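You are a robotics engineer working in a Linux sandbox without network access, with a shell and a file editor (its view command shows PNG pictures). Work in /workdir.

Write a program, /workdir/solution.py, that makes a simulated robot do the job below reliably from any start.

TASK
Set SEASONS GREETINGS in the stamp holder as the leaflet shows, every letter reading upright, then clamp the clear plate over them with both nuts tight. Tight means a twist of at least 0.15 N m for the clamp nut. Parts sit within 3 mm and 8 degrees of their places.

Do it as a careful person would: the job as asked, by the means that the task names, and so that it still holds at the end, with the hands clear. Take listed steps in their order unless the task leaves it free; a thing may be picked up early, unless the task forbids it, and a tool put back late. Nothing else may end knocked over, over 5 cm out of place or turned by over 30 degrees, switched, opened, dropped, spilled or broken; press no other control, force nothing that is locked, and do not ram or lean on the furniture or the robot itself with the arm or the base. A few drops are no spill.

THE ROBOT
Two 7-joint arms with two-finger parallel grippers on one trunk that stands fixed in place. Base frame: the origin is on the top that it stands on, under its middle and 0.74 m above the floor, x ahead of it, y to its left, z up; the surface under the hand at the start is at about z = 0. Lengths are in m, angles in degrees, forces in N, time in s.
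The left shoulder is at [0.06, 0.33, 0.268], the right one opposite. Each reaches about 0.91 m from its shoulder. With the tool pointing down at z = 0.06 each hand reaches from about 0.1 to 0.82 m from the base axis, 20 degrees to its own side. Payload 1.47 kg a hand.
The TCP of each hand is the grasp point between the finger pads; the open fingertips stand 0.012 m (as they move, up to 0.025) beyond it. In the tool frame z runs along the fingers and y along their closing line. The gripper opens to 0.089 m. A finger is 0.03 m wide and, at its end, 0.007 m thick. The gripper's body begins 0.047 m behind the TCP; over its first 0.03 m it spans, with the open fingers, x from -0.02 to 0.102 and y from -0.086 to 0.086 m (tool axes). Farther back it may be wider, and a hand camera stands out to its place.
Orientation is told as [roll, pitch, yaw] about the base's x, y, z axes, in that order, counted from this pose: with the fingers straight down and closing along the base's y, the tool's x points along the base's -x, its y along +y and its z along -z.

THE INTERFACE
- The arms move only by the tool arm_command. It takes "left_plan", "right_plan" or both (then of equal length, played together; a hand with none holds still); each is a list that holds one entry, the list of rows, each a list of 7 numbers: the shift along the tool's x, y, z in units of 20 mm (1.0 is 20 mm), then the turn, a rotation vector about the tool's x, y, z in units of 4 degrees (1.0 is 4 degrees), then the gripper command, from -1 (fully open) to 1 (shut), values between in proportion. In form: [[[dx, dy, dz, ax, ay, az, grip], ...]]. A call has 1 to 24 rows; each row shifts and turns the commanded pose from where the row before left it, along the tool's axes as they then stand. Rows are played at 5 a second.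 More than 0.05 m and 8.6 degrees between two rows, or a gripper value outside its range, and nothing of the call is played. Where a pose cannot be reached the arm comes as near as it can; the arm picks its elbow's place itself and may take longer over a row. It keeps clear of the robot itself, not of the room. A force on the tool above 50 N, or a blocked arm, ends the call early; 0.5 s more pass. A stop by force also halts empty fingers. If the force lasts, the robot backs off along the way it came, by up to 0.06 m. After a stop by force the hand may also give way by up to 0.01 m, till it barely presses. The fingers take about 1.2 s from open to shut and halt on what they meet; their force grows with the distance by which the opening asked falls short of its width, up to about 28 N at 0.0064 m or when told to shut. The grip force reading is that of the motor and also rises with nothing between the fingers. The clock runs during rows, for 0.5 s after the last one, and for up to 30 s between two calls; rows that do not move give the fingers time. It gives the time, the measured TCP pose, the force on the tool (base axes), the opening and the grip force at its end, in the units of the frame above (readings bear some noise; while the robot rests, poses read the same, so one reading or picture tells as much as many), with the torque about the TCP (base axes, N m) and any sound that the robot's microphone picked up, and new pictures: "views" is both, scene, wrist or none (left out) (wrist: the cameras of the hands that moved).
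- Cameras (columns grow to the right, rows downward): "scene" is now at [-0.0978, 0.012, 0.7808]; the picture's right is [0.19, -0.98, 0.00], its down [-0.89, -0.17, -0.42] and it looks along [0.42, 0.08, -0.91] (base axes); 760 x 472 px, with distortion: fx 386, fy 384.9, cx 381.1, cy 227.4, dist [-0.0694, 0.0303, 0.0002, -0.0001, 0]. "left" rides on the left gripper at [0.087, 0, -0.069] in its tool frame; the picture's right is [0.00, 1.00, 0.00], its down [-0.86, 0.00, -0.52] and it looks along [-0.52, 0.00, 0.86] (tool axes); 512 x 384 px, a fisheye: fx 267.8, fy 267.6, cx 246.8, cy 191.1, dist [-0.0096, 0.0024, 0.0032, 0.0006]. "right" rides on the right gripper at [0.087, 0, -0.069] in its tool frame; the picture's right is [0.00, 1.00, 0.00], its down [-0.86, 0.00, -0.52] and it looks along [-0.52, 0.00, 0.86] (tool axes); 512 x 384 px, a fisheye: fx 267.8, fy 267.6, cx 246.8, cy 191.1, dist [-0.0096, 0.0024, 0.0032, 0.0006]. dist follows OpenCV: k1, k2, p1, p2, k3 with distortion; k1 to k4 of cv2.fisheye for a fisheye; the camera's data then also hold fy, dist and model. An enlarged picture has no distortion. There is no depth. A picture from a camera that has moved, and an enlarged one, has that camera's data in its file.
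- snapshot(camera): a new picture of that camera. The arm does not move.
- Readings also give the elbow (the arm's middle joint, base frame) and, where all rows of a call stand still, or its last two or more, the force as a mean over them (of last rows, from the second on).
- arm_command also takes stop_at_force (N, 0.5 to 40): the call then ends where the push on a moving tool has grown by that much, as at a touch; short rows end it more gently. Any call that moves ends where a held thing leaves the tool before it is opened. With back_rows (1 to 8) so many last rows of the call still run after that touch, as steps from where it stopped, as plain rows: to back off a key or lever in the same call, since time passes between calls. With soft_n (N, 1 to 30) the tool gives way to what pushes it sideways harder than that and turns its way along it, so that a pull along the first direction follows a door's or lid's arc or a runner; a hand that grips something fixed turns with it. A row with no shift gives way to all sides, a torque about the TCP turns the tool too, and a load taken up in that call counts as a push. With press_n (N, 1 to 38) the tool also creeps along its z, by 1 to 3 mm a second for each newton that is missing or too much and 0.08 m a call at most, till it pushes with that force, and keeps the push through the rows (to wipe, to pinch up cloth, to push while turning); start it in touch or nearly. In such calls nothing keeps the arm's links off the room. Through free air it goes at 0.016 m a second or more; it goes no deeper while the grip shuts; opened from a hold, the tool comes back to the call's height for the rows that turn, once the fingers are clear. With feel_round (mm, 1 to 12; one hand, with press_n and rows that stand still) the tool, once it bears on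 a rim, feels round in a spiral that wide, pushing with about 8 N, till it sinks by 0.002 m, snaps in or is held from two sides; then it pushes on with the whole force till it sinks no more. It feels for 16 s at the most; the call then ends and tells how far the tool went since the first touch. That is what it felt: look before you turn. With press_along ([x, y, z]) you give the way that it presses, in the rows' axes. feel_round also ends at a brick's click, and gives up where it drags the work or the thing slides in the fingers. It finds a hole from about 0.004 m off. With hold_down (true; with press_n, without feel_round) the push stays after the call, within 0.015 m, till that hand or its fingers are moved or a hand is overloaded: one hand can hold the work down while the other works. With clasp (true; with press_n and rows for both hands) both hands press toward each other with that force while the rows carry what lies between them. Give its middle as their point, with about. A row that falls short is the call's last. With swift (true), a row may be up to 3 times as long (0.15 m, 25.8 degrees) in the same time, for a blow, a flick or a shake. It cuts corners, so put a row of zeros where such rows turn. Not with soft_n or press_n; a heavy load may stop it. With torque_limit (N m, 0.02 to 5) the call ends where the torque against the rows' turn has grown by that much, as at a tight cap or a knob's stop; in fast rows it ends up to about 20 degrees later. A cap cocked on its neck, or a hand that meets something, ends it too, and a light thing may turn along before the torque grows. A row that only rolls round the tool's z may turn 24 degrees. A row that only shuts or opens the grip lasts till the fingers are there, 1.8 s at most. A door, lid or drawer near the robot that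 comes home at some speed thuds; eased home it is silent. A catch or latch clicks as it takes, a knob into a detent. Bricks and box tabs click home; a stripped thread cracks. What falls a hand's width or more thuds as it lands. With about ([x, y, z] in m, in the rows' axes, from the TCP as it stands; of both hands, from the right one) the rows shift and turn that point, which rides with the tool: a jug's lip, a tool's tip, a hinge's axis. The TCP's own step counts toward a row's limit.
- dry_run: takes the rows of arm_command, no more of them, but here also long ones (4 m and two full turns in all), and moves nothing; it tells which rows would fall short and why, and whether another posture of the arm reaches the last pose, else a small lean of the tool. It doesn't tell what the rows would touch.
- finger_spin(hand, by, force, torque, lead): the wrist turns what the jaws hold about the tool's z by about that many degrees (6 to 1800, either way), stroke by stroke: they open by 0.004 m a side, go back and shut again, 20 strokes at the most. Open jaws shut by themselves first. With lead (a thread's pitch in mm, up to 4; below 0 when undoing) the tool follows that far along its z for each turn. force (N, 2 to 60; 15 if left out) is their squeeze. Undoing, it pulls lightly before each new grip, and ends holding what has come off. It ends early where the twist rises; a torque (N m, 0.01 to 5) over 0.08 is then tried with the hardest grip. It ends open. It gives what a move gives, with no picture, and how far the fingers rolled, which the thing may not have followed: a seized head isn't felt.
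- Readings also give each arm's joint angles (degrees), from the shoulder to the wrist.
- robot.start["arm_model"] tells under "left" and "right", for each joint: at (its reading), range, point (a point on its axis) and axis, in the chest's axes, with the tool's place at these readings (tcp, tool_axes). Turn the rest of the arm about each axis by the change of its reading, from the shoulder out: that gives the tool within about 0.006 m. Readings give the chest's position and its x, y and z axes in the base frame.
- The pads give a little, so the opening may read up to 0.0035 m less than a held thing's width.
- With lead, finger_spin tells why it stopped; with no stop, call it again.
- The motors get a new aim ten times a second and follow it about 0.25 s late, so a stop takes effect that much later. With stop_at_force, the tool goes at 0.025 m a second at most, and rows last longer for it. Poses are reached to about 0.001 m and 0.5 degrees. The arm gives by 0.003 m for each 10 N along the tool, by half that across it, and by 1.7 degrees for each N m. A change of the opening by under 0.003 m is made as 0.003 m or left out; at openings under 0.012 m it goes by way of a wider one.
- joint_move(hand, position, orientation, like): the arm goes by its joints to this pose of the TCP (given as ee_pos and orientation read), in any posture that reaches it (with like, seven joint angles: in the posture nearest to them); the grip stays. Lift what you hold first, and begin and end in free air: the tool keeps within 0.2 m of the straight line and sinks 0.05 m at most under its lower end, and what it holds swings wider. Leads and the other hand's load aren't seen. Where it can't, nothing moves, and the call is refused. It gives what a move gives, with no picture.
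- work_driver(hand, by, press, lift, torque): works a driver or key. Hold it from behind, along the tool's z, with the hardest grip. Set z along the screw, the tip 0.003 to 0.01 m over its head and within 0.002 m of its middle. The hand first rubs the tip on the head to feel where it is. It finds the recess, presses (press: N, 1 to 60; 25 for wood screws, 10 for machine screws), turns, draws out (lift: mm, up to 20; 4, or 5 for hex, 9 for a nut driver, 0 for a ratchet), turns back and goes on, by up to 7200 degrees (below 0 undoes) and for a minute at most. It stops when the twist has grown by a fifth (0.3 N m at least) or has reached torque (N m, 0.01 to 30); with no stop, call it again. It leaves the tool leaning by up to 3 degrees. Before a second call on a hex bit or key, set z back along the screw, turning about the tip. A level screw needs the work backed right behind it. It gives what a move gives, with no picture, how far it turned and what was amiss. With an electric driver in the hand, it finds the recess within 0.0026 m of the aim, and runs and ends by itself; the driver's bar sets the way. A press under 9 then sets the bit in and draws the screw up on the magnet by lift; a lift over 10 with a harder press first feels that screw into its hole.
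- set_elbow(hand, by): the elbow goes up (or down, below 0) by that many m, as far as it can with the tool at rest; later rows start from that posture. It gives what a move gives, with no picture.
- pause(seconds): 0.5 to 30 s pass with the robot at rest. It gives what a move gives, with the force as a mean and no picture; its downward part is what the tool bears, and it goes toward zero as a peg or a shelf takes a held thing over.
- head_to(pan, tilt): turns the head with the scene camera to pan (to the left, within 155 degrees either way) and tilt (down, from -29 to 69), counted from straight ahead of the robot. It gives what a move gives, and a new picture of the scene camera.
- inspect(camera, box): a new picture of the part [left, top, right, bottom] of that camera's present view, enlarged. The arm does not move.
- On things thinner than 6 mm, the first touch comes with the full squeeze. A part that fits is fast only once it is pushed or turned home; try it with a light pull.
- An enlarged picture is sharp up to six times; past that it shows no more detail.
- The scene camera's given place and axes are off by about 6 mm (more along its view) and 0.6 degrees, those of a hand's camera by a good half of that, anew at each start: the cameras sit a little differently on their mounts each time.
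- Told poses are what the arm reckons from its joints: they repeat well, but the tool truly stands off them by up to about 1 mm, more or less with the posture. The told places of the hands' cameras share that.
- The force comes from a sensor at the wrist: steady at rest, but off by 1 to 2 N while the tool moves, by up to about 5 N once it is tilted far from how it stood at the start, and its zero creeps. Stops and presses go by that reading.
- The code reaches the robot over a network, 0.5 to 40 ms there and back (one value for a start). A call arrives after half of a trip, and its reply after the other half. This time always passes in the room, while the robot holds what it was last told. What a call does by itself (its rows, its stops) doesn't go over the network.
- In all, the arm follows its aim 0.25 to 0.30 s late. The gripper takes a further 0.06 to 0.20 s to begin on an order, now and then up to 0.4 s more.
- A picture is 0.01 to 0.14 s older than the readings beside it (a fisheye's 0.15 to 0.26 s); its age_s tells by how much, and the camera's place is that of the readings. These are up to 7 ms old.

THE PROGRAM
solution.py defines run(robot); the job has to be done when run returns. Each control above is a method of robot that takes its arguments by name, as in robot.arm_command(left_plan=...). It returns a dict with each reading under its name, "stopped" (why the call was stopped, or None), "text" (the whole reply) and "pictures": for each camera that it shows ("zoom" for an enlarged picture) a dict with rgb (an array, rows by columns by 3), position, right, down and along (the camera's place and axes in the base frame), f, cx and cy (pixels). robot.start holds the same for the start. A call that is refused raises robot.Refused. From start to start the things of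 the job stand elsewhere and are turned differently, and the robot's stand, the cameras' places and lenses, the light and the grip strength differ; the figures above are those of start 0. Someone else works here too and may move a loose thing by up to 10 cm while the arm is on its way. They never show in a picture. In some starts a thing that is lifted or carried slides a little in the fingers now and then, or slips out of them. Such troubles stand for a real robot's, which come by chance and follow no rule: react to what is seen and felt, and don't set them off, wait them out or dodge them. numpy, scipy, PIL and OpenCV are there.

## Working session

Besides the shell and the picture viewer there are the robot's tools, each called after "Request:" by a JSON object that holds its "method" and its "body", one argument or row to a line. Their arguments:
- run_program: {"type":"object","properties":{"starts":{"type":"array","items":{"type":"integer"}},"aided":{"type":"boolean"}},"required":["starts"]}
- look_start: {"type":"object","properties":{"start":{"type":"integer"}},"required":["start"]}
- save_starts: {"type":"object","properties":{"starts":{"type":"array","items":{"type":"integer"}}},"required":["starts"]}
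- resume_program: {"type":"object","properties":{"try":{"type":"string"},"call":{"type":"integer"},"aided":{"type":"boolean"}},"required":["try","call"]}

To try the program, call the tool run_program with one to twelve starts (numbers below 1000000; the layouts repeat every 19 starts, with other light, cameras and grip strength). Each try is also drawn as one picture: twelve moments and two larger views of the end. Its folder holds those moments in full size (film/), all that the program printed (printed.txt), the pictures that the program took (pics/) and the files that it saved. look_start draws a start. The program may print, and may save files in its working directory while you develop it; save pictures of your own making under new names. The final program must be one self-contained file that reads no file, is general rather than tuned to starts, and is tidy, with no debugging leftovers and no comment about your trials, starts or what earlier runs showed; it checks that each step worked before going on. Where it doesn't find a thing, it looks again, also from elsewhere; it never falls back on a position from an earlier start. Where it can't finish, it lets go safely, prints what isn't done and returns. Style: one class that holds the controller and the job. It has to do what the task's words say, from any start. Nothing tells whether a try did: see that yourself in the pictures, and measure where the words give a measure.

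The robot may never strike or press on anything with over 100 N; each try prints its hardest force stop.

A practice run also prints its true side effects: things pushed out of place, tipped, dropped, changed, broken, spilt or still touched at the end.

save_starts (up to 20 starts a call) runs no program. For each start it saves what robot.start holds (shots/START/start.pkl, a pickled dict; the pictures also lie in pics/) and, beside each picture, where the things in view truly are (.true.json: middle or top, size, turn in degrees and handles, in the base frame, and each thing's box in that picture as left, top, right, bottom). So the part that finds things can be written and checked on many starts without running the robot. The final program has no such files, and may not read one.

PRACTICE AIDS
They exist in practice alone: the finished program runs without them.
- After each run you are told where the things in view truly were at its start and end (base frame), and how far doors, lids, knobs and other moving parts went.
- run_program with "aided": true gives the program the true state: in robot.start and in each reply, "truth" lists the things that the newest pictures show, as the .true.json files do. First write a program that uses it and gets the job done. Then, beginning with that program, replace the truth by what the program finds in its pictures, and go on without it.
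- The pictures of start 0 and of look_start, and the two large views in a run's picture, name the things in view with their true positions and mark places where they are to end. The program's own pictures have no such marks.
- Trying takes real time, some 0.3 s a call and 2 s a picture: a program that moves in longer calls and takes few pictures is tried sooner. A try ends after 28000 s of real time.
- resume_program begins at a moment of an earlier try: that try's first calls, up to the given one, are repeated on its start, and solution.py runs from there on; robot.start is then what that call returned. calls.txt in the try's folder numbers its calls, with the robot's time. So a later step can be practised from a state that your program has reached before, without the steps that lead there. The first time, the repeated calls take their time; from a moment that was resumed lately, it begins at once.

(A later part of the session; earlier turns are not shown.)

```bash
cd /workdir; cat src/d_pictures.py src/d_search.py
```

```text
# ------------------------------------------------------------------------------------ pictures
# A view is a pinhole picture: its image, the camera's pose, focal length f and centre, and the
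# boxes that block its sight.

def camera_pose(picture):
    pose = frame(np.multiply(picture["position"], 1000))
    pose[:3, :3] = Rotation.from_matrix(np.transpose([picture[axis] for axis in ("right", "down", "along")])).as_matrix()
    return pose


def project(view, points):
    local = (np.asarray(points, float) - view.pose[:3, 3]) @ view.pose[:3, :3]
    return local[..., :2] / np.maximum(local[..., 2:], 1.0) * view.f + view.centre


def along_sight(view, point, height):
    """The point at that height which the view shows at the same pixel."""
    eye = view.pose[:3, 3]
    return eye + (point - eye) * (height - eye[2]) / (point[2] - eye[2])


def point_at(view, pixel, height):
    ahead = moved(view.pose, np.append((pixel - view.centre) / view.f, 1.0))
    return along_sight(view, ahead, height)


def pixel_size(view, point):
    return float((point - view.pose[:3, 3]) @ view.pose[:3, 2]) / view.f


def in_picture(view, pixels, margin=2):
    height, width = view.image.shape[:2]
    return np.all((pixels > margin) & (pixels < (width - 1 - margin, height - 1 - margin)), axis=-1)


def shows(view, points):
    return in_picture(view, project(view, points)) & ~hidden(points, view.pose[:3, 3], view.blockers)


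def without(view, solids):
    """The view with what these boxes cover painted out."""
    image = view.image.copy()
    for corners in corners_of(solids):
        outline = cv2.convexHull(np.clip(project(view, corners), -1e4, 1e4).astype(np.int32))
        cv2.fillConvexPoly(image, outline, (np.nan,) * 3)
    return SimpleNamespace(**{**vars(view), "image": image, "blockers": np.vstack([view.blockers, solids])})


def colours_at(image, pixels):
    grid = pixels.astype(np.float32).reshape(len(pixels), -1, 2)
    values = cv2.remap(image, grid[..., 0], grid[..., 1], cv2.INTER_LINEAR, borderMode=cv2.BORDER_REPLICATE)
    return values.reshape(pixels.shape[:-1] + image.shape[2:])


def plane_points(pose, half, step):
    """A grid on a pose's xy plane; as in a picture from above, rows run along -x, columns along -y."""
    x, y = (np.arange(round(h / step), -round(h / step) - 1, -1) * step for h in half)
    return moved(pose, np.stack(np.broadcast_arrays(x[:, None], y[None], 0.0), axis=-1))


def flattened(view, points):
    """The picture as it falls on a grid of points."""
    pixels = project(view, points)
    row, column = len(pixels) // 2, pixels.shape[1] // 2
    stride = np.linalg.norm(pixels[row, column] - pixels[row, column - 1])
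    image = cv2.GaussianBlur(view.image, (0, 0), 0.4 * stride) if stride > 1.5 else view.image
    return colours_at(image, pixels)


def find_edges(view, points, directions, reach):
    """The picture's edge nearest to each point: its pixel, its normal and how far it is trusted."""
    size = pixel_size(view, points.mean(axis=0))
    reach = max(reach / size, 1.5)
    step = max(0.5, reach / 12, 0.12 / size)
    pixels = project(view, points)
    tangents = unit(project(view, points + 0.1 * directions) - pixels)
    normals = tangents[:, ::-1] * (1, -1)
    count = math.ceil(reach / step) + 3
    offsets = np.arange(-count, count + 1) * step
    line = pixels[:, None] + normals[:, None] * offsets[:, None]
    spread = max(1.0, 0.3 / size)
    profile = sum(colours_at(view.image, line + tangents[:, None] * spread * k) for k in (-1, 0, 1))
    profile = np.log(profile / 3 + 20)
    slope = np.linalg.norm(profile[:, 4:] + profile[:, 3:-1] - profile[:, 1:-3] - profile[:, :-4], axis=2) / 2
    slope = np.nan_to_num(slope)
    inner, offsets = slope[:, 1:-1], offsets[3:-3]
    peaks = (inner >= slope[:, 2:]) & (inner >= slope[:, :-2])
    best = np.argmax(peaks * np.sqrt(np.minimum(inner, 0.4)) * np.exp(-(offsets / reach) ** 2), axis=1)
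    rows = np.arange(len(points))
    before, at, after = slope[rows, best], slope[rows, best + 1], slope[rows, best + 2]
    fraction = np.clip(0.5 * (before - after) / (before - 2 * at + after - 1e-9), -1, 1)
    found = pixels + normals * (offsets[best] + step * fraction)[:, None]
    return found, normals, np.clip((at * peaks[rows, best] - 0.015) / 0.06, 0, 1)


def match_edges(view, shape, pose, reach):
    """The share of a shape that the view shows, those points, and the picture's edges nearest to them."""
    points, directions = seen_edges(shape, pose, view.pose[:3, 3])
    shown = shows(view, moved(pose, points))
    if shown.sum() < 12:
        return None
    points, directions = points[shown], directions[shown] @ pose[:3, :3].T
    return (shown.mean(), points, *find_edges(view, moved(pose, points), directions, reach))


def fit_shape(view, shape, pose, reaches, sigmas, anchor=None, axes=np.eye(4)):
    """Lay a shape's edges on those of a view.

    The sigmas tell how far the shape may shift along and turn about the given axes, counted from
    the anchor.  Gives the pose and its support: the share of the shape's edges that the picture bears
    out, in the direction where that share is least.
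    """
    anchor = pose if anchor is None else anchor
    eye, camera = view.pose[:3, 3], view.pose[:3, :3]
    size = pixel_size(view, pose[:3, 3])
    noise = 0.12 + 0.4 * size
    stiffness = np.kron(np.eye(2), axes[:3, :3].T) / np.asarray(sigmas, float)[:, None]
    for reach in reaches:
        matches = match_edges(view, shape, pose, reach)
        if matches is None:
            return pose, 0.0
        share, points, found, normals, trust = matches
        for _ in range(3):
            world = moved(pose, points)
            local = (world - eye) @ camera
            error = np.sum((project(view, world) - found) * normals, axis=1) * size
            slant = -np.sum(normals * local[:, :2], axis=1) / local[:, 2]
            pull = np.column_stack([normals, slant]) @ camera.T * (view.f * size / local[:, 2:])
            jacobian = np.hstack([pull, np.radians(np.cross(world - pose[:3, 3], pull))])
            weight = trust / (1 + (error / max(noise, reach / 3)) ** 2) / (2 * noise) ** 2
            strain = stiffness @ np.r_[(pose - anchor)[:3, 3], rotation_vector(pose @ inverse(anchor))]
            step = -np.linalg.solve(jacobian.T * weight @ jacobian + stiffness.T @ stiffness,
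                                    jacobian.T @ (weight * error) + stiffness.T @ strain)
            pose = placed(frame(turn=step[3:]) @ pose, pose[:3, 3] + step[:3])
    borne = trust * np.exp(-(error / (2 * noise)) ** 2)
    weakest = np.linalg.eigvals(np.linalg.solve(normals.T @ normals + 1e-3 * np.eye(2),
                                                normals.T * borne @ normals)).real.min()
    return pose, float(weakest * min(1, 0.25 + share))


def calibrate(views, shape, seen_poses, pose, mount_sigmas, pose_sigmas):
    """How a camera sits on its mount, and the shape's pose, from where each view alone shows the shape."""
    matches = [match_edges(view, shape, seen, 0.8) for view, seen in zip(views, seen_poses)]
    sigmas = np.r_[mount_sigmas, pose_sigmas, np.full(3 * len(views), 0.05)]

    def errors(values):
        mount, place = frame(values[:3], values[3:6]), pose @ frame(values[6:9], values[9:12])
        result = [values / sigmas]
        for view, shift, (_, points, found, normals, trust) in zip(views, values[12:].reshape(-1, 3), matches):
            camera = SimpleNamespace(pose=frame(shift) @ view.pose @ mount, f=view.f, centre=view.centre)
            miss = np.sum((project(camera, moved(place, points)) - found) * normals, axis=1)
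            result.append(trust * miss)
        return np.concatenate(result)

    values = least_squares(errors, np.zeros(len(sigmas)), x_scale="jac", max_nfev=10).x
    values = least_squares(errors, values, loss="soft_l1", x_scale="jac", max_nfev=15).x
    return frame(values[:3], values[3:6]), pose @ frame(values[6:9], values[9:12])


# ------------------------------------------------------------------------------ finding things

def hues(image):
    """How red and how yellow each pixel is."""
    logs = np.log(cv2.GaussianBlur(image, (0, 0), 1.0) + 4)
    return logs[..., 0] - logs[..., 1], logs[..., 1] - logs[..., 2]


def coloured_like(kind, image):
    red, yellow = hues(image)
    if kind == "nut":
        return (yellow - red > 0.36) & (red > -0.06) & (red < 0.6)
    if kind == "peg":
        return (red > 0) & (yellow > 0.08) & (yellow < 0.75) & (yellow > red - 0.02)
    return (red > 0.17) & (red < 0.62) & (yellow > 0.05) & (yellow < red + 0.04)


def patches(mask, least):
    """The pixels (column, row) of each connected patch of a mask that has that many."""
    count, labels, stats, _ = cv2.connectedComponentsWithStats(mask.astype(np.uint8))
    found = []
    for label in range(1, count):
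        left, top, width, height, area = stats[label]
        if area >= least:
            found.append(np.argwhere(labels[top:top + height, left:left + width] == label)[:, ::-1] + (left, top))
    return found


def resampled(view, point, size, half):
    """The part of a view that lies round a point, with pixels of the given size."""
    scale = pixel_size(view, point) / size
    image = cv2.GaussianBlur(view.image, (0, 0), 0.4 / scale) if scale < 0.7 else view.image
    shift = np.asarray(half) - scale * project(view, point)
    image = cv2.warpAffine(image, np.c_[scale * np.eye(2), shift], (2 * half[0] + 1, 2 * half[1] + 1),
                           borderMode=cv2.BORDER_REPLICATE)
    return SimpleNamespace(image=image, pose=view.pose, f=view.f * scale, centre=view.centre * scale + shift)


def edge_evidence(image):
    """For eight directions of an edge's normal: how clearly each pixel has such an edge, from 0 to 1."""
    logs = np.log(image + 20)
    right, down = (cv2.Sobel(logs, cv2.CV_32F, *order) / 8 for order in ((1, 0), (0, 1)))
    slopes = np.array([np.linalg.norm(right * math.cos(turn) + down * math.sin(turn), axis=2)
                       for turn in np.arange(8) * np.pi / 8])
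    return np.nan_to_num(np.clip((slopes - 1.2 * np.roll(slopes, 4, axis=0) - 0.012) / 0.05, 0, 1))


def search(view, shape, poses, span, kind=None, count=4):
    """Shift each of the poses across the line of sight; gives those whose edges then match best."""
    eye, centre = view.pose[:3, 3], poses[0][:3, 3]
    half = math.ceil(1.3 * np.linalg.norm(shape[0][:, :3], axis=1).max()) + span + 2
    small = resampled(view, centre, 1.0, (half, half))
    maps = [0.5 * (layer + cv2.dilate(layer, np.ones((3, 3)))) - 0.45 for layer in edge_evidence(small.image)]
    maps.append(coloured_like(kind, small.image) - np.float32(1))
    windows = sliding_window_view(np.array(maps), (2 * span + 1, 2 * span + 1), axis=(1, 2))
    inside = KINDS[kind].inside if kind else np.zeros((0, 3))
    found = []
    for pose in poses:
        points, directions = seen_edges(shape, pose, eye)
        world = moved(pose, np.vstack([points, inside]))
        pixels = project(small, world)
        along = project(small, moved(pose, points + directions)) - pixels[:len(points)]
        layers = np.r_[np.round(np.arctan2(along[:, 0], -along[:, 1]) * 8 / np.pi) % 8, [8] * len(inside)]
        corners = np.clip(np.round(pixels) - span, 0, 2 * (half - span))
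        layers, columns, rows = np.c_[layers, corners][shows(view, world)].astype(int).T
        scores = windows[layers, rows, columns].sum(axis=0)
        shift = np.array(np.unravel_index(np.argmax(scores), scores.shape))[::-1] - span
        shift = view.pose[:3, :2] @ shift * pixel_size(small, pose[:3, 3])
        found.append((scores.max(), frame(shift) @ pose))
    return [pose for _, pose in sorted(found, key=lambda entry: -entry[0])[:count]]


def locate(view, shape, poses, span, sigmas, kind=None, count=4, **prior):
    """The best fit of a shape near some poses, and its support."""
    fits = [fit_shape(view, shape, pose, (2.5, 1.8, 1.2, 0.8, 0.6), sigmas, **prior)
            for pose in search(view, shape, poses, span, kind, count)]
    return max(fits, key=lambda fit: fit[1])


def turned_about(pose, turns):
    return [pose @ frame(turn=(0, 0, turn)) for turn in turns]


def brown_bars(view, height, length):
    """The poses, with y along them, of the brown patches that are about that long."""
    mask = cv2.morphologyEx(coloured_like("plate", view.image).astype(np.uint8), cv2.MORPH_OPEN, np.ones((3, 3)))
    found = []
    for pixels in patches(mask, 300):
        outline = cv2.convexHull(pixels)[:, 0]
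        points = np.array([point_at(view, pixel, height)[:2] for pixel in outline], np.float32)
        middle, sides, turn = cv2.minAreaRect(points)
        if 0.8 * length < max(sides) < 1.3 * length and min(sides) < 0.5 * length:
            turn = (turn + 90 * (sides[0] > sides[1]) + 90) % 180 - 90
            found.append(frame((*middle, 0), (0, 0, turn)))
    return found


def find_holder(view, guesses):
    """The jig's pose as this view alone shows it, or None."""
    fits = [locate(view, HOLDER_SHAPE, turned_about(guess, (0, -2, 2, -4, 4)), 24, (9, 9, 6, 0.7, 0.7, 5), count=2)
            for guess in guesses]
    pose, support = max(fits, key=lambda fit: fit[1], default=(None, 0))
    return pose if support > 0.5 else None


def find_leaflet(view, jig):
    """The leaflet's pose, from where its white meets the table's wood, or None."""
    wood = np.clip(sum(hues(view.image)), 0.2, 0.45)
    rim = np.array([(0, y, -1, 0) for y in range(-200, 201, 20)]
                   + [(x, 214 * side, 0, side) for x in range(10, 111, 10) for side in (1, -1)], float)
    outer, inner = (np.c_[rim[:, :2] + away * rim[:, 2:], np.zeros(len(rim)), np.ones(len(rim))] for away in (4, -4))
    shifts = np.array([frame((x, y, 1)) for x in range(120, 221, 2) for y in range(-150, 151, 3)])
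    best, found = 0.1, None
    for turn in np.arange(-9, 9.1, 0.75):
        poses = jig @ shifts @ frame(turn=(0, 0, turn)) @ LEAFLET_LEAN
        outside, inside = (colours_at(wood, project(view, (poses @ points.T)[:, :3].transpose(0, 2, 1)))
                           for points in (outer, inner))
        scores = (outside - inside).mean(axis=1)
        if scores.max() > best:
            best, found = scores.max(), poses[np.argmax(scores)]
    if found is not None:
        found, _ = fit_shape(view, LEAFLET_SHAPE, found, (4, 3, 2), (5, 5, 0.1, 0.1, 0.5, 2))
    return found


def standardised(rows):
    return unit(rows - rows.mean(axis=-1, keepdims=True))


def letter_pictures(step, turns):
    """Every letter at every turn as flattened() would show it, cut to the disc that any turn leaves on a face."""
    half = round(7.5 / step)
    disc = np.hypot(*np.ogrid[-half:half + 1, -half:half + 1]) * step < 7.3
    rows = []
    for loops, turn in itertools.product(GLYPHS.values(), turns):
        fine = np.ones((8 * half + 4, 8 * half + 4), np.float32)
        spin = frame(turn=(0, 0, turn))[:2, :2]
        cv2.fillPoly(fine, [np.round((4 * half + 1.5 - 4 / step * loop @ spin.T)[:, ::-1] * 16).astype(np.int32)
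                            for loop in loops], 0, shift=4)
        rows.append(cv2.GaussianBlur(cv2.resize(fine, disc.shape, interpolation=cv2.INTER_AREA), (0, 0), 0.6)[disc])
    return SimpleNamespace(step=step, half=half, disc=disc, rows=standardised(np.array(rows)),
                           names=list(itertools.product(GLYPHS, turns)))


LETTERS_ANY_WAY = letter_pictures(0.5, range(0, 360, 5))
LETTERS_SQUARE = letter_pictures(0.2, range(0, 360, 90))


def read_letter(view, face, pictures, span):
    """The letter near a level face's middle: its name, the pose of its peg and how well it matches."""
    reach = (pictures.half + span) * pictures.step
    grey = flattened(view, plane_points(face, (reach, reach), pictures.step)).mean(axis=2)
    windows = sliding_window_view(grey, pictures.disc.shape)[:, :, pictures.disc]
    scores = standardised(windows) @ pictures.rows.T
    row, column, index = np.unravel_index(np.argmax(scores), scores.shape)
    letter, turn = pictures.names[index]
    shift = (span - row) * pictures.step, (span - column) * pictures.step
    return letter, face @ frame((*shift, -8), (0, 0, turn)), float(scores.max())


def find_standing_pegs(view):
    height = MAT_TOP + 35
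    size = pixel_size(view, point_at(view, np.array(view.image.shape[1::-1]) / 2, height))
    grey = cv2.GaussianBlur(view.image.mean(axis=2), (0, 0), 0.7)
    ground = cv2.morphologyEx(grey, cv2.MORPH_CLOSE, np.ones((round(2 / size) * 2 + 1,) * 2))
    found = []
    for pixels in patches(grey < 0.55 * ground, 10 / size ** 2):
        if 6 < np.ptp(pixels, axis=0).max() * size < 17:
            face = frame(point_at(view, (pixels.min(axis=0) + pixels.max(axis=0)) / 2, height))
            letter, pose, score = read_letter(view, face, LETTERS_ANY_WAY, 4)
            if score > 0.82 and in_picture(view, project(view, face[:3, 3]), 9 / size):
                pose, support = fit_shape(view, LETTER_SHAPES[letter], pose, (1, 0.7), (2, 2, 0.1, 0.1, 0.1, 4))
                found.append((support, new_part("peg", pose, letter)))
    return found


def find_nut(view, point):
    """A nut in any posture near a point, and its support."""
    flat = locate(view, NUT_SHAPE, [frame(point)], 10, (4, 4, 3, 1, 1, 1), "nut")
    tilted = locate(view, NUT_SHAPE, [placed(turn, point) for turn in leanings(10, 90)], 10,
                    (4, 4, 3, 15, 15, 15), "nut", count=10)
    return tilted if tilted[1] > flat[1] + 0.1 else flat


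def find_nuts(view):
    found = []
    for pixels in patches(coloured_like("nut", view.image), 150):
        middle = point_at(view, pixels.mean(axis=0), 12)
        size = pixel_size(view, middle)
        if 120 < len(pixels) * size ** 2 < 900 and in_picture(view, pixels, 1).all():
            pose, support = find_nut(view, middle)
            found.append((support, new_part("nut", pose)))
    return found


def find_plates(view):
    found = []
    for guess in brown_bars(view, 28, 108):
        pose, support = locate(view, PLATE_SHAPE, turned_about(raised(guess, 12), (0, -3, 3)), 12,
                               (6, 6, 4, 2, 2, 5), "plate", count=2)
        found.append((support, new_part("plate", pose)))
    return found


def wooden_corners(view):
    """Where wood-coloured things have corners, each with its strength."""
    middle = point_at(view, np.array(view.image.shape[1::-1]) / 2 - 0.5, 15)
    half = np.array(view.image.shape[1::-1]) * pixel_size(view, middle) / 2
    small = resampled(view, middle, 1.0, half.astype(int))
    wood = cv2.morphologyEx(coloured_like("peg", small.image).astype(np.uint8), cv2.MORPH_OPEN, np.ones((6, 6)))
    near_wood = cv2.dilate(wood, np.ones((3, 3)))
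    lines = np.array([cv2.GaussianBlur(layer * near_wood, (0, 0), 8) for layer in edge_evidence(small.image)])
    strength = np.minimum(lines, np.roll(lines, 4, axis=0)).max(axis=0)
    peaks = np.argwhere((strength >= cv2.dilate(strength, np.ones((25, 25)))) & (strength > 0.03))
    found = [(strength[row, column], point_at(small, np.array([column, row]), 15)) for row, column in peaks
             if in_picture(small, np.array([column, row]), 14)]
    return [(strength, point) for strength, point in found if shows(view, point[None])[0]]


def find_fallen_peg(view, point):
    """A peg in any posture near a point, and its support."""
    middle = frame((0, 0, 9))
    poses = [pose @ middle for turn in leanings(12, 180)
             for pose in turned_about(placed(turn, point), range(0, 90, 18))]
    return locate(view, PEG_SHAPE, poses, 20, (4, 4, 3, 15, 15, 15), "peg", count=12)


def rested(view, jig, part, most):
    """A part's pose, moved along the line of sight by no more than that till it rests on something."""
    pose, centre = part.pose, part.pose[:3, 3]
    if tilt(pose) < 8:
        for seat in moved(jig, KINDS[part.kind].seats):
            point = along_sight(view, centre, seat[2])
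            if np.linalg.norm(point - seat) < 5 and abs(seat[2] - centre[2]) < most:
                return placed(pose, point)
    lowest = corners_of(solids_of(part))[..., 2].min()
    for level in (HOLDER_TOP, RACK_TOP, MAT_TOP, 0):
        point = along_sight(view, centre, centre[2] - lowest + level)
        if abs(floor_under(jig, point) - level) < 0.5 and abs(level - lowest) < most:
            return placed(pose, point)
    return pose
```

```bash
cd /workdir; cat src/e_arm.py src/f_robot.py src/g_survey.py
```

```text
# ---------------------------------------------------------------------------------- kinematics

def arm_geometry(model, reading):
    """An arm's joints and tool in the base frame, at the joint readings that its model is told for."""
    chest = np.eye(4)
    chest[:3, :3] = np.transpose(reading["chest axes"])
    chest[:3, 3] = np.multiply(reading["chest position"], 1000)
    tool = frame(np.multiply(model["tcp"], 1000))
    tool[:3, :3] = Rotation.from_matrix(np.transpose(model["tool_axes"])).as_matrix()
    return SimpleNamespace(points=moved(chest, np.multiply(model["point"], 1000)),
                           axes=unit(np.array(model["axis"]) @ chest[:3, :3].T), tool=chest @ tool,
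                           at=np.array(model["at"]), limits=np.array(model["range"]).T)


def forward(arm, angles):
    """For each row of joint angles: the tool's pose, and a point on and the axis of every joint."""
    motion = np.tile(np.eye(4), (len(angles), 1, 1))
    points, axes = [], []
    for point, axis, turns in zip(arm.points, arm.axes, np.radians(angles - arm.at).T):
        points.append(motion[:, :3, :3] @ point + motion[:, :3, 3])
        axes.append(motion[:, :3, :3] @ axis)
        step = np.tile(np.eye(4), (len(angles), 1, 1))
        step[:, :3, :3] = Rotation.from_rotvec(turns[:, None] * axis).as_matrix()
        step[:, :3, 3] = point - step[:, :3, :3] @ point
        motion = motion @ step
    return motion @ arm.tool, np.stack(points, axis=1), np.stack(axes, axis=1)


def solve(arm, poses):
    """Joint angles with the elbow straight up for each pose, and how far they are from the limits."""
    out = poses[:, :3, 3] - 250 * poses[:, :3, 2] - arm.points[0]
    bearing = np.degrees(np.arctan2(out[:, 1], out[:, 0]))
    yaw = np.degrees(np.arctan2(-poses[:, 0, 1], poses[:, 1, 1]))
    sense = np.sign(arm.axes[0, 2])
    angles = np.tile([0.0, -10, 0, 125, 0, 60, 0], (len(poses), 1))
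    angles[:, 0], angles[:, 6] = sense * bearing, sense * (bearing - yaw) - 180
    free = [0, 1, 3, 4, 5, 6]
    for _ in range(30):
        tools, points, axes = forward(arm, angles)
        turn = np.radians(rotation_vector(poses @ inverse(tools)))
        error = np.hstack([(poses - tools)[:, :3, 3] / 300, turn])
        miss = np.linalg.norm(error, axis=1)
        if miss.max() < 1e-3:
            break
        sway = np.concatenate([np.cross(axes, tools[:, None, :3, 3] - points) / 300, axes], axis=2)[:, free]
        step = np.degrees(np.linalg.solve(sway @ sway.transpose(0, 2, 1) + 1e-3 * np.eye(6),
                                          sway @ error[..., None])[..., 0])
        angles[:, free] += step * 20 / np.maximum(np.abs(step).max(axis=1, keepdims=True), 20)
    angles[:, 6] = (angles[:, 6] + 180) % 360 - 180
    slack = np.minimum(angles - arm.limits[0], arm.limits[1] - angles).min(axis=1)
    slack = np.minimum.reduce([slack, angles[:, 3] - 35, angles[:, 5] - 12, 110 - np.abs(angles[:, 4])])
    return angles, np.where(miss < 5e-3, slack, -100)


def arm_solids(arm, angles, carried):
    """For each row of joint angles: boxes round the elbow, forearm and wrist, and those the tool carries."""
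    tools, points, _ = forward(arm, angles)
    elbow, wrist = points[:, 3], points[:, 5]
    middles = np.stack([elbow, (2 * elbow + wrist) / 3, (elbow + 2 * wrist) / 3, wrist, points[:, 6]], axis=1)
    cubes = np.array([np.diag([half, half, half, 1.0]) for half in (80, 70, 60, 55, 48)])
    return np.concatenate([placed(np.tile(cubes, (len(angles), 1, 1, 1)), middles),
                           tools[:, None] @ carried], axis=1)


def path_is_free(arm, stops, carried, obstacles):
    """Does the arm keep its distance while its joints turn evenly from each stop to the next?"""
    path = np.vstack([np.linspace(start, end, 2 + int(np.abs(end - start).max()))
                      for start, end in zip(stops, stops[1:])])
    room = clearance(arm_solids(arm, path, carried), obstacles, 12)
    return room.min() > min(room[0], room[-1]) - 2


def routes(start, end, haven):
    """Lists of poses that lead from start to end, the shortest first."""
    yield [end]
    for height in (30, 70, 150):
        yield [raised(between(start, end, 0.5), height), end]
        yield [raised(start, height), raised(end, height), end]
    for height, shift in itertools.product((0, 60), ((0, 0), (-60, 0), (60, 0), (0, 70), (0, -70))):
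        aside = frame((*shift, height))
        yield [aside @ start, aside @ end, end]
        yield [aside @ start, haven, aside @ end, end]
    yield [haven, end]


def grip_merit(tools, widths, obstacles):
    """How good these tool poses are to grip or let go at: upright and with room to spare is best."""
    room = np.full(len(tools), -1.0)
    for width in np.unique(widths):
        chosen = (widths == width) & (tilt(tools) > 110)
        room[chosen] = clearance(tools[chosen, None] @ gripper_solids(width, PLAY), obstacles, 4)
    return np.where(room > 1.2, 0.12 * room - 0.03 * np.sqrt(180 - tilt(tools)), -np.inf)


def varied_best(merit, families, count):
    """The indices of so many of the best, taking from each family in turn."""
    order = np.lexsort((-merit, families))
    order = order[np.isfinite(merit[order])]
    rank = np.arange(len(order)) - np.searchsorted(families[order], families[order])
    return order[np.lexsort((-merit[order], rank))][:count]


def other_hand(hand):
    return HANDS[1 - HANDS.index(hand)]


# ------------------------------------------------------------------------------------- the job

class Mishap(Exception):
    """A step did not work out."""


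class NoWay(Mishap):
    """A hand can't get to a pose."""


class StampJob:
    """Drives the robot and does the job."""

    def __init__(self, robot):
        self.robot = robot
        self.reading = dict(robot.start)
        self.lenses = robot.start["pictures"]
        self.arms = {hand: arm_geometry(robot.start["arm_model"][hand], robot.start) for hand in HANDS}
        self.aims = {hand: self.tool(hand) for hand in HANDS}
        self.openings = {hand: self.width(hand) for hand in HANDS}
        self.mounts = dict.fromkeys(self.lenses, np.eye(4))
        self.jig = self.leaflet = None
        self.parts = []
        self.held = None
        self.failed_grips = []
        self.doubted_points = []

    # ---- readings

    def call(self, control, **arguments):
        try:
            reply = getattr(self.robot, control)(**arguments)
        except self.robot.Refused as refusal:
            raise Mishap(f"{control} was refused: {refusal}") from None
        self.reading.update(reply)
        return reply

    def tool(self, hand):
        pose = frame(np.multiply(self.reading[hand + "_ee_pos"], 1000))
        pose[:3, :3] = Rotation.from_euler("xyz", self.reading[hand + "_orientation"], degrees=True).as_matrix()
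        return pose @ TOOL_DOWN

    def joints(self, hand):
        return np.array(self.reading[hand + "_joint angles"])

    def width(self, hand):
        return 1000 * self.reading[hand + "_gripper_width"]

    # ---- what is in the way

    def furniture(self):
        if self.leaflet is None:
            return np.vstack([TRUNK_SOLIDS, JIG_SOLIDS[:1]])
        return np.vstack([TRUNK_SOLIDS, self.jig @ JIG_SOLIDS, self.jig @ ROOM_SOLIDS, self.leaflet @ LEAFLET_SOLIDS])

    def obstacles(self, apart_from=None):
        return np.vstack([self.furniture()] + [solids_of(part) for part in self.parts if part is not apart_from])

    def carried(self, hand):
        """The gripper and what it holds, in the tool's frame."""
        solids = gripper_solids(self.width(hand))
        if self.held is not None and self.held.hand == hand:
            solids = np.vstack([solids, inverse(self.held.grip) @ KINDS[self.held.part.kind].solids])
        return solids

    # ---- moves

    def play(self, hand, rows, **options):
        """Play rows of shifts and turns; tells whether they ran to their end."""
        grip = float(np.clip(1 - 2 * self.openings[hand] / WIDEST, -1, 1))
        rows = [[*(np.asarray(row, float) / (20, 20, 20, 4, 4, 4)).tolist(), grip] for row in rows]
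        return all(not self.call("arm_command", **{hand + "_plan": [rows[start:start + 24]]}, **options)["stopped"]
                   for start in range(0, len(rows), 24))

    def glide(self, hand, target, step=15, **options):
        """Go straight to a pose and come to rest; tells whether the way was free."""
        way = inverse(placed(self.tool(hand), self.aims[hand][:3, 3])) @ target
        count = max(1, math.ceil(np.linalg.norm(way[:3, 3]) / step), math.ceil(angle(way, np.eye(4)) / 5))
        turn = rotation_vector(way) / count
        rows = [np.r_[way[:3, 3] @ frame(turn=done * turn)[:3, :3] / count, turn] for done in range(count)]
        free = self.play(hand, rows + [STILL], **options)
        self.aims[hand] = target if free and distance(self.tool(hand), target) < 1.5 else self.tool(hand)
        return free

    def set_fingers(self, hand, opening):
        self.openings[hand] = opening
        self.play(hand, [STILL])

    def swing(self, hand, pose, like):
        """Go to a pose by the joints; tells whether the robot took the order."""
        orientation = Rotation.from_matrix((pose @ TOOL_DOWN)[:3, :3]).as_euler("xyz", degrees=True)
        try:
            stopped = self.call("joint_move", hand=hand, position=(pose[:3, 3] / 1000).tolist(),
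                                orientation=orientation.tolist(), like=like.tolist())["stopped"]
        except Mishap:
            return False
        self.aims[hand] = self.tool(hand) if stopped else pose
        if stopped:
            raise Mishap(f"the {hand} hand was stopped on its way")
        return True

    def travel(self, hand, target):
        """Go to a pose on the first of several routes that is free."""
        arm, other = self.arms[hand], other_hand(hand)
        obstacles = np.vstack([self.obstacles(self.held and self.held.part),
                               arm_solids(self.arms[other], self.joints(other)[None], self.carried(other))[0]])
        refusals = 0
        for route in routes(self.tool(hand), target, PARKED[hand]):
            angles, slack = solve(arm, np.array(route))
            if slack.min() > 0 and path_is_free(arm, [self.joints(hand), *angles], self.carried(hand), obstacles):
                if all(self.swing(hand, pose, like) for pose, like in zip(route, angles)):
                    return
                refusals += 1
                if refusals == 5:
                    break
        raise NoWay(f"the {hand} hand has no free way")

    def park(self, hand):
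        if distance(self.tool(hand), PARKED[hand]) > 10 or angle(self.tool(hand), PARKED[hand]) > 10:
            self.travel(hand, PARKED[hand])

    def reach(self, hand, target):
        """Bring one hand to rest at a pose, with the other one out of its way."""
        self.park(other_hand(hand))
        if distance(self.tool(hand), target) > 10 or angle(self.tool(hand), target) > 10:
            self.travel(hand, target)
        if not self.glide(hand, target):
            raise Mishap(f"the {hand} hand was stopped on its way")

    # ---- pictures

    def look(self, camera, point, half, apart_from=None):
        """An enlarged view that shows this much to each side of a point."""
        lens = self.lenses[camera]
        pose = (self.tool(camera) @ HAND_CAMERA if camera in HANDS else camera_pose(lens)) @ self.mounts[camera]
        sides = np.array([(1, 0, 0), (-1, 0, 0), (0, 1, 0), (0, -1, 0)]) * (1, 1 if camera in HANDS else 0.62, 0)
        local = moved(inverse(pose), point) + half * sides
        off_axis = np.hypot(local[:, 0], local[:, 1]) + 1e-9
        spread = np.arctan2(off_axis, local[:, 2]) / off_axis if camera in HANDS else 1 / local[:, 2]
        pixels = local[:, :2] * spread[:, None] * lens["f"] + (lens["cx"], lens["cy"])
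        size = np.array(lens["rgb"].shape[1::-1])
        box = np.r_[np.clip(pixels.min(axis=0), 0, size - 30), np.clip(pixels.max(axis=0), 30, size)]
        picture = self.call("inspect", camera=camera, box=np.round(box).astype(int).tolist())["pictures"]["zoom"]
        blockers = [self.tool(camera) @ grown(gripper_solids(self.width(camera))[:4], 0.3)] if camera in HANDS else []
        if self.leaflet is not None:
            blockers += [grown(self.jig @ JIG_SOLIDS[[1, 2, 5, 6]], -3), grown(self.leaflet @ LEAFLET_SOLIDS, -3)]
            blockers += [solids_of(part) for part in self.parts if part.kind == "peg" and part is not apart_from]
        return SimpleNamespace(image=picture["rgb"].astype(np.float32), pose=pose,
                               f=picture["f"], centre=np.array([picture["cx"], picture["cy"]]),
                               blockers=np.vstack([np.zeros((0, 4, 4))] + blockers))

    # ---- getting to know the table

    def prepare(self):
        """Find the holder and the leaflet, and use the holder to calibrate the cameras."""
        for hand in HANDS:
            self.park(hand)
        for pan, down in ((0, 62), (15, 55), (-15, 55), (0, 69)):
            self.lenses = {**self.lenses, **self.call("head_to", pan=pan, tilt=down)["pictures"]}
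            wide = self.look("scene", np.array([370, 0, 0]), 400)
            seen = find_holder(wide, brown_bars(wide, HOLDER_TOP, 248))
            if seen is not None:
                break
        else:
            raise Mishap("the holder is not in sight")
        self.jig = levelled(placed(seen, along_sight(wide, seen[:3, 3], 0)))
        self.note_leaflet(wide)
        self.jig = between(*(self.calibrate_hand(hand) for hand in HANDS), 0.5)
        self.park_both()
        view = self.look("scene", moved(self.jig, (0, 0, HOLDER_TOP)), 190)
        seen = find_holder(view, [self.jig])
        if seen is None:
            raise Mishap("the head camera has lost the holder")
        mount, _ = calibrate([view], HOLDER_SHAPE, [seen], self.jig, (5, 5, 8, 0.6, 0.6, 0.6), (0.01,) * 6)
        self.mounts["scene"] = self.mounts["scene"] @ mount
        self.note_leaflet(self.look("scene", np.array([370, 0, 0]), 400))

    def park_both(self):
        for hand in sorted(HANDS, key=lambda hand: self.tool(hand)[2, 3]):
            self.park(hand)

    def note_leaflet(self, view):
        view.blockers = view.blockers[:0]
        self.leaflet = find_leaflet(view, self.jig)
        if self.leaflet is None:
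            raise Mishap("the leaflet is not in sight")

    def calibrate_hand(self, hand):
        """Find how a hand's camera sits on it; gives the jig's pose as that hand sees it."""
        self.set_fingers(hand, 16 + PLAY)
        views, seen = [], []
        for yaw, shift in itertools.product((90, -90), (-70, 20)):
            self.reach(hand, self.jig @ frame((0, 0, 170), (0, 0, yaw)) @ TOOL_DOWN @ frame((shift, 0, 0)))
            views.append(self.look(hand, moved(self.jig, (0, 0, HOLDER_TOP)), 125))
            seen.append(find_holder(views[-1], [self.jig]))
        if any(pose is None for pose in seen):
            raise Mishap(f"the {hand} camera does not show the holder")
        mount, jig = calibrate(views, HOLDER_SHAPE, seen, self.jig, (5, 5, 5, 0.6, 0.6, 0.6), (9, 9, 0.01, 0.01, 0.01, 3))
        self.mounts[hand] = self.mounts[hand] @ mount
        return jig

    def missing(self, kind):
        return sum(place.kind == kind for place in PLACES) - sum(part.kind == kind for part in self.parts)

    def occupant(self, place, slack=1.0):
        """The part that sits in a place the right way, or None."""
        goal = self.jig @ place.pose
        turns = (0, 180) if place.letter == "S" else right_turns(place)
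        for part in self.parts:
            if ((part.kind, part.letter) == (place.kind, place.letter) and distance(part.pose, goal) < 2.5 * slack
                    and min(angle(part.pose, pose) for pose in turned_about(goal, turns)) < 8 * slack):
                return part
        return None

    def note(self, view, part):
        """Add a part that a view shows, unless it is known already."""
        part.pose = rested(view, self.jig, part, 60)
        rivals = [other for other in self.parts if other.kind == part.kind]
        if self.missing(part.kind) and all(distance(part.pose, other.pose) > 11 for other in rivals):
            self.parts.append(part)

    def doubt(self, pose):
        return 0.1 * sum(np.linalg.norm(pose[:2, 3] - point[:2]) < 20 for point in self.doubted_points)

    def note_parts(self, views):
        """Add the parts that these views show clearly; gives the likely ones that they show less well."""
        found = [(support - self.doubt(part.pose), view, part) for view in views
                 for finder in (find_standing_pegs, find_nuts, find_plates) for support, part in finder(view)]
        for support, view, part in sorted(found, key=lambda entry: -entry[0]):
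            if support > 0.5:
                self.note(view, part)
        tried, corners = [], None
        while self.missing("peg") and len(tried) < 14:
            if corners is None:
                known = [solids_of(part)[:1 if part.kind == "plate" else 3] for part in self.parts]
                known = grown(np.vstack(known + [self.jig @ JIG_SOLIDS[[7, 8]]]), 1)
                corners = sorted(((strength, index, point, rest) for index, rest in
                                  enumerate(without(view, known) for view in views)
                                  for strength, point in wooden_corners(rest)), key=lambda entry: entry[0])
            if not corners:
                break
            _, index, point, rest = corners.pop()
            if not any(index == other and np.linalg.norm(point - spot) < 8 for other, spot in tried):
                tried.append((index, point))
                pose, support = find_fallen_peg(rest, point)
                found.append((support - self.doubt(pose), rest, new_part("peg", pose)))
                if found[-1][0] > 0.72:
                    self.note(*found[-1][1:])
                    corners = None
        return found

    def batches_of_views(self):
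        """Views of the mat, then of the table round it, then from the hands into the head's blind spots."""
        for xs, ys in (((130, 315, 500), (-320, 0, 320)), ((-40, 680), (-320, 0, 320)), ((130, 315, 500), (-570, 600))):
            yield [self.look("scene", np.array([x, y, MAT_TOP]), 190) for x in xs for y in ys]
        for hand, side in zip(HANDS, (1, -1)):
            views = []
            for x, y, yaw in ((230, 60, 180), (290, 230, 180), (300, 380, 180), (420, 270, 0), (420, 90, 0)):
                tool = frame((x, side * y, 210), (0, 0, yaw + side * 20)) @ TOOL_DOWN
                try:
                    self.reach(hand, tool)
                except Mishap:
                    continue
                views.append(self.look(hand, moved(tool, (-60, 0, 190)), 130))
            yield views

    def survey(self):
        """Find the loose parts, looking farther afield while some are missing."""
        self.parts = [part for part in self.parts if part.fixed]
        self.park_both()
        found = []
        for views in self.batches_of_views():
            found += self.note_parts(views)
            if not any(map(self.missing, KINDS)):
                return
        for support, view, part in sorted(found, key=lambda entry: -entry[0]):
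            if support > 0.35:
                self.note(view, part)
```

```bash
cd /workdir; cat src/h_plan.py src/i_handle.py; cat runs/017*/calls.txt | tail -8 | cut -c1-600
```

```text
    # ---- planning

    def free_spots(self, part):
        """Some roomy spots on the mat, well apart from one another."""
        spots = np.array([self.jig @ frame((x, y, MAT_TOP)) for x in range(-135, 100, 10) for y in range(-295, 296, 10)])
        room = clearance((spots @ boxes((-8, 8, -8, 8, 0, 35)))[:, None], np.delete(self.obstacles(part), [
            len(TRUNK_SOLIDS), len(TRUNK_SOLIDS) + 1], axis=0), 32)
        nearest = np.min([np.linalg.norm(spots[:, :2, 3] - arm.points[0, :2], axis=1) for arm in self.arms.values()], axis=0)
        merit = room - 0.01 * distance(spots, part.pose) - 0.3 * np.maximum(280 - nearest, 0)
        merit[room < 14] = -np.inf
        chosen = []
        while len(chosen) < 8 and np.isfinite(merit.max()):
            chosen.append(spots[np.argmax(merit)])
            merit[distance(spots, chosen[-1]) < 70] = -np.inf
        return chosen

    def plan(self, part, goals, most_lean=180):
        """The best hand, grip and goal to take a part to one of some poses, or None."""
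        table, obstacles, goals = KINDS[part.kind].grips, self.obstacles(part), np.array(goals)
        picks = part.pose @ table.poses
        grips = np.flatnonzero((tilt(picks) > 110) & (table.leans <= most_lean))
        merit = table.holds[grips] + grip_merit(picks[grips], table.widths[grips], obstacles)
        merit += 0.2 * np.any([angle(picks[grips], self.tool(hand)) < 12 for hand in HANDS], axis=0)
        chosen = varied_best(merit, table.families[grips], 6000 // max(len(goals), 1))
        grips, merit = np.repeat(grips[chosen], len(goals)), np.repeat(merit[chosen], len(goals))
        if not len(grips):
            return None
        goals = np.tile(goals, (len(chosen), 1, 1))
        puts = goals @ table.poses[grips]
        merit += grip_merit(puts, table.widths[grips], obstacles)
        best, found = -np.inf, None
        order = np.argsort(-merit)[:np.isfinite(merit).sum()]
        for start in range(0, len(order), 250):
            batch = order[start:start + 250]
            for hand in HANDS:
                total = merit[batch] + self.arm_merit(hand, picks[grips[batch]], puts[batch], obstacles)
                if total.max() > best:
                    best, index = total.max(), batch[np.argmax(total)]
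                    found = SimpleNamespace(part=part, hand=hand, grip=table.poses[grips[index]],
                                            width=table.widths[grips[index]], goal=goals[index], place=None)
            if found is not None:
                break
        return found

    def arm_merit(self, hand, picks, puts, obstacles):
        """How well an arm gets to these pairs of tool poses."""
        arm, other = self.arms[hand], self.arms[other_hand(hand)]
        parked = arm_solids(other, solve(other, PARKED[other_hand(hand)][None])[0], gripper_solids(40))[0]
        back = frame((0, 0, -STANDOFF))
        angles, slack = solve(arm, np.vstack([picks @ back, picks, raised(puts, 60), puts]))
        room = clearance(arm_solids(arm, angles, gripper_solids(0)[-3:]), np.vstack([obstacles, parked]), 5)
        angles, slack, room = angles.reshape(4, -1, 7), slack.reshape(4, -1).min(axis=0), room.reshape(4, -1).min(axis=0)
        turns = np.abs(np.diff([np.tile(self.joints(hand), (len(picks), 1)), *angles], axis=0)).max(axis=2)
        stretch = np.maximum(np.linalg.norm(picks[:, :2, 3] - arm.points[0, :2], axis=1) - 500, 0)
        merit = 0.005 * np.minimum(slack, 25) - 0.0005 * turns.sum(axis=0) - 0.002 * stretch
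        for failed in (pose for name, pose in self.failed_grips if name == hand):
            merit -= 0.3 * ((distance(picks, failed) < 25) & (angle(picks, failed) < 20))
        return np.where((slack > 5) & (room > 3) & (turns[1] < 40) & (turns[3] < 40), merit, -np.inf)

    def plan_aside(self, part, upright_only=False):
        """A plan that sets a part down on a free spot: upright if it can be done, else lying."""
        spots = [pose for spot in self.free_spots(part) for pose in turned_about(spot, range(0, 360, 30))]
        plan = self.plan(part, [raised(spot, KINDS[part.kind].foot) for spot in spots])
        if plan is None and part.kind == "peg" and not upright_only:
            lying = turned_about(frame((9, 0, 8), (0, 90, 0)), range(0, 360, 90))
            plan = self.plan(part, [spot @ pose for spot in spots for pose in lying])
        return plan

    def plan_for(self, place):
        """The next move that brings a fitting part nearer to a place."""
        goals = turned_about(self.jig @ place.pose, right_turns(place))
        loose = [part for part in self.parts if not part.fixed]
        for part in loose:
            if part.kind == "peg" and distance(part.pose, goals[0]) < 14:
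                return self.plan_aside(part)
        fitting = [part for part in loose if part.kind == place.kind and part.letter in (place.letter, None)]
        fitting.sort(key=lambda part: (part.letter is None, tilt(part.pose) > 8, min(
            distance(part.pose, self.tool(hand)) for hand in HANDS)))
        for part in fitting:
            plan = self.plan(part, goals, most_lean=30 if part.kind == "plate" else 15)
            if plan is not None:
                plan.place = place
                return plan
            if part.kind != "plate" and (plan := self.plan_aside(part)) is not None:
                return plan
        for part in fitting:
            for other in sorted(loose, key=lambda other: distance(other.pose, part.pose))[1:4]:
                if other.kind != "plate" and (plan := self.plan_aside(other)) is not None:
                    return plan
        return None

    # ---- handling parts

    def measure(self, hand, part):
        """Look at a part from close by and correct what is known of it."""
        kind = KINDS[part.kind]
        middle = corners_of(solids_of(part)[:2]).mean(axis=(0, 1))
        view = self.look(hand, middle, kind.field, part)
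        shape = LETTER_SHAPES.get(part.letter, kind.shape)
        turns = (0, -2, 2) if part.kind == "plate" else (0, -8, 8)
        pose, support = locate(view, shape, turned_about(part.pose, turns), 12, (4, 4, 3, 6, 6, 6), part.kind, count=3)
        if support < 0.65 and part.kind != "plate":
            again = (find_nut if part.kind == "nut" else find_fallen_peg)(view, middle)
            pose, support = max((pose, support), again, key=lambda fit: fit[1])
        if support < kind.least:
            self.doubted_points.append(middle)
            raise Mishap(f"a {part.kind} is not where it was seen")
        if part.kind == "nut" and tilt(pose) > 90:
            pose = pose @ frame(turn=(180, 0, 0))
        part.pose = pose
        if tilt(pose) < 5 and part.kind != "plate":
            part.pose = levelled(pose)
            if part.kind == "peg":
                part.letter, part.pose, _ = read_letter(view, raised(part.pose, 8), LETTERS_SQUARE, 4)
        if part.kind != "plate":
            part.pose = rested(view, self.jig, part, 2.5)
        if tilt(part.pose) < 0.5:
            part.pose, _ = fit_shape(view, LETTER_SHAPES.get(part.letter, kind.shape), part.pose, (0.8, 0.6),
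                                     (1, 1, 0.4, 0.1, 0.1, 3))

    def pick(self, plan):
        hand, part = plan.hand, plan.part
        target = part.pose @ plan.grip
        self.failed_grips.append((hand, target))
        if not (self.glide(hand, target @ frame((0, 0, -22)))
                and self.glide(hand, target, step=4, stop_at_force=5)):
            raise Mishap(f"the fingers met something on their way to a {part.kind}")
        self.held = SimpleNamespace(hand=hand, part=part, grip=inverse(part.pose) @ self.tool(hand), width=plan.width)
        self.set_fingers(hand, 0)
        self.check_hold()
        self.failed_grips.pop()
        self.glide(hand, raised(self.tool(hand), 45))
        self.check_hold()

    def check_hold(self):
        if not -4.5 < self.width(self.held.hand) - self.held.width < 2:
            raise Mishap(f"the {self.held.part.kind} is not between the fingers")

    def holder_shape(self):
        """The holder's edges with those of the letters that are set."""
        heads = [square_edges(*place.pose[:2, 3], 7.6, 7.6, PEG_SEAT + 7.9, 4) for place in PLACES[:len(SOCKETS)]
                 if self.occupant(place) is not None]
        studs = [side_edges((0, y, PLATE_SEAT + 1), 3, STUD_TOP - PLATE_SEAT - 2, 1) for y in STUDS]
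        return np.vstack([HOLDER_SHAPE[0], *heads, *studs]), ()

    def sight_held(self, goal, in_holder):
        """Measure how the held part sits in the fingers; gives the goal as the same picture shows it."""
        hand, part = self.held.hand, self.held.part
        kind, tool = KINDS[part.kind], self.tool(hand)
        expected = tool @ inverse(self.held.grip)
        view = self.look(hand, (expected[:3, 3] + goal[:3, 3]) / 2, kind.field + 15, part)
        poses = [placed(frame(turn=turn * tool[:3, 1]) @ expected, expected[:3, 3]) for turn in range(-30, 31, 6)]
        shape = LETTER_SHAPES.get(part.letter, kind.shape)
        pose, support = fit_shape(view, shape, expected, (1.5, 1, 0.7, 0.5), (0.4, 0.5, 0.5, 0.6, 2, 0.6), axes=tool)
        if support < 0.7 or distance(pose, expected) > 1.2:
            for sigmas in ((0.5, 0.5, 5, 0.6, 3, 0.6), (4, 0.5, 5, 0.6, 15, 0.6)):
                again = locate(view, shape, poses, 10, sigmas, part.kind, anchor=expected, axes=tool)
                if again[1] > support + 0.04:
                    pose, support = again
        if support < 0.7 * kind.least:
            raise Mishap(f"the {part.kind} can't be made out in the fingers")
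        self.held.grip = inverse(pose) @ tool
        if not in_holder:
            return goal
        view.blockers = np.vstack([view.blockers, grown(pose @ kind.solids[:1 if part.kind == "plate" else 3], 0.5)])
        jig, support = fit_shape(view, self.holder_shape(), self.jig, (2.5, 1.8, 1.2, 0.8, 0.6), (2, 2, 0.6, 0.05, 0.05, 0.3))
        if support < 0.1:
            raise Mishap("the holder can't be made out")
        return jig @ inverse(self.jig) @ goal

    def put(self, plan):
        hand, part = plan.hand, plan.part
        entry = KINDS[part.kind].entry if plan.place else 0
        for _ in range(3):
            self.reach(hand, raised(plan.goal, entry + 24) @ self.held.grip)
            self.check_hold()
            before = self.held.grip
            goal = self.sight_held(plan.goal, plan.place is not None)
            if distance(before, self.held.grip) < 2.5 and angle(before, self.held.grip) < 4:
                break
        self.glide(hand, raised(goal, entry + 4) @ self.held.grip)
        self.glide(hand, raised(goal, -1.5) @ self.held.grip, step=2, stop_at_force=7 if plan.place else 4)
        part.pose = self.tool(hand) @ inverse(self.held.grip)
        if plan.place and part.pose[2, 3] - goal[2, 3] > entry - 5:
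            self.play(hand, [STILL] * 3, press_n=10, feel_round=3)
            self.aims[hand] = self.tool(hand)
            part.pose = self.tool(hand) @ inverse(self.held.grip)
        if plan.place and part.pose[2, 3] - goal[2, 3] > entry - 5:
            raise Mishap(f"the {part.kind} does not go in")
        self.let_go()
        part.pose = goal
        self.measure(hand, part)

    def let_go(self):
        hand, width = self.held.hand, self.held.width
        self.held = None
        self.set_fingers(hand, width + PLAY)
        self.glide(hand, self.tool(hand) @ frame((0, 0, -STANDOFF)))

    def fill(self, place):
        """Bring a fitting part into a place, by as many moves as it takes."""
        measured = None
        for _ in range(30):
            part = self.occupant(place)
            if part is not None:
                part.fixed = True
                return
            plan = self.plan_for(place)
            if plan is None:
                raise Mishap(f"no {place.letter or place.kind} can be taken")
            lookout = plan.part.pose @ plan.grip @ frame((0, 0, -STANDOFF))
            tool = self.tool(plan.hand)
            if abs(self.openings[plan.hand] - plan.width - PLAY) > 1:
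                self.set_fingers(plan.hand, plan.width + PLAY)
            if plan.part is measured and distance(tool, lookout) < 20 and angle(tool, lookout) < 20:
                measured = None
                self.pick(plan)
                self.put(plan)
            else:
                try:
                    self.reach(plan.hand, lookout)
                except NoWay:
                    self.failed_grips.append((plan.hand, plan.part.pose @ plan.grip))
                    continue
                self.measure(plan.hand, plan.part)
                measured = plan.part
        raise Mishap(f"no {place.letter or place.kind} came into its place")
312 418.5 s inspect
313 418.5 s inspect
314 422.4 s joint_move
315 423.3 s arm_command
316 423.3 s inspect
317 424.6 s arm_command
318 426.6 s arm_command
319 427.9 s arm_command
```

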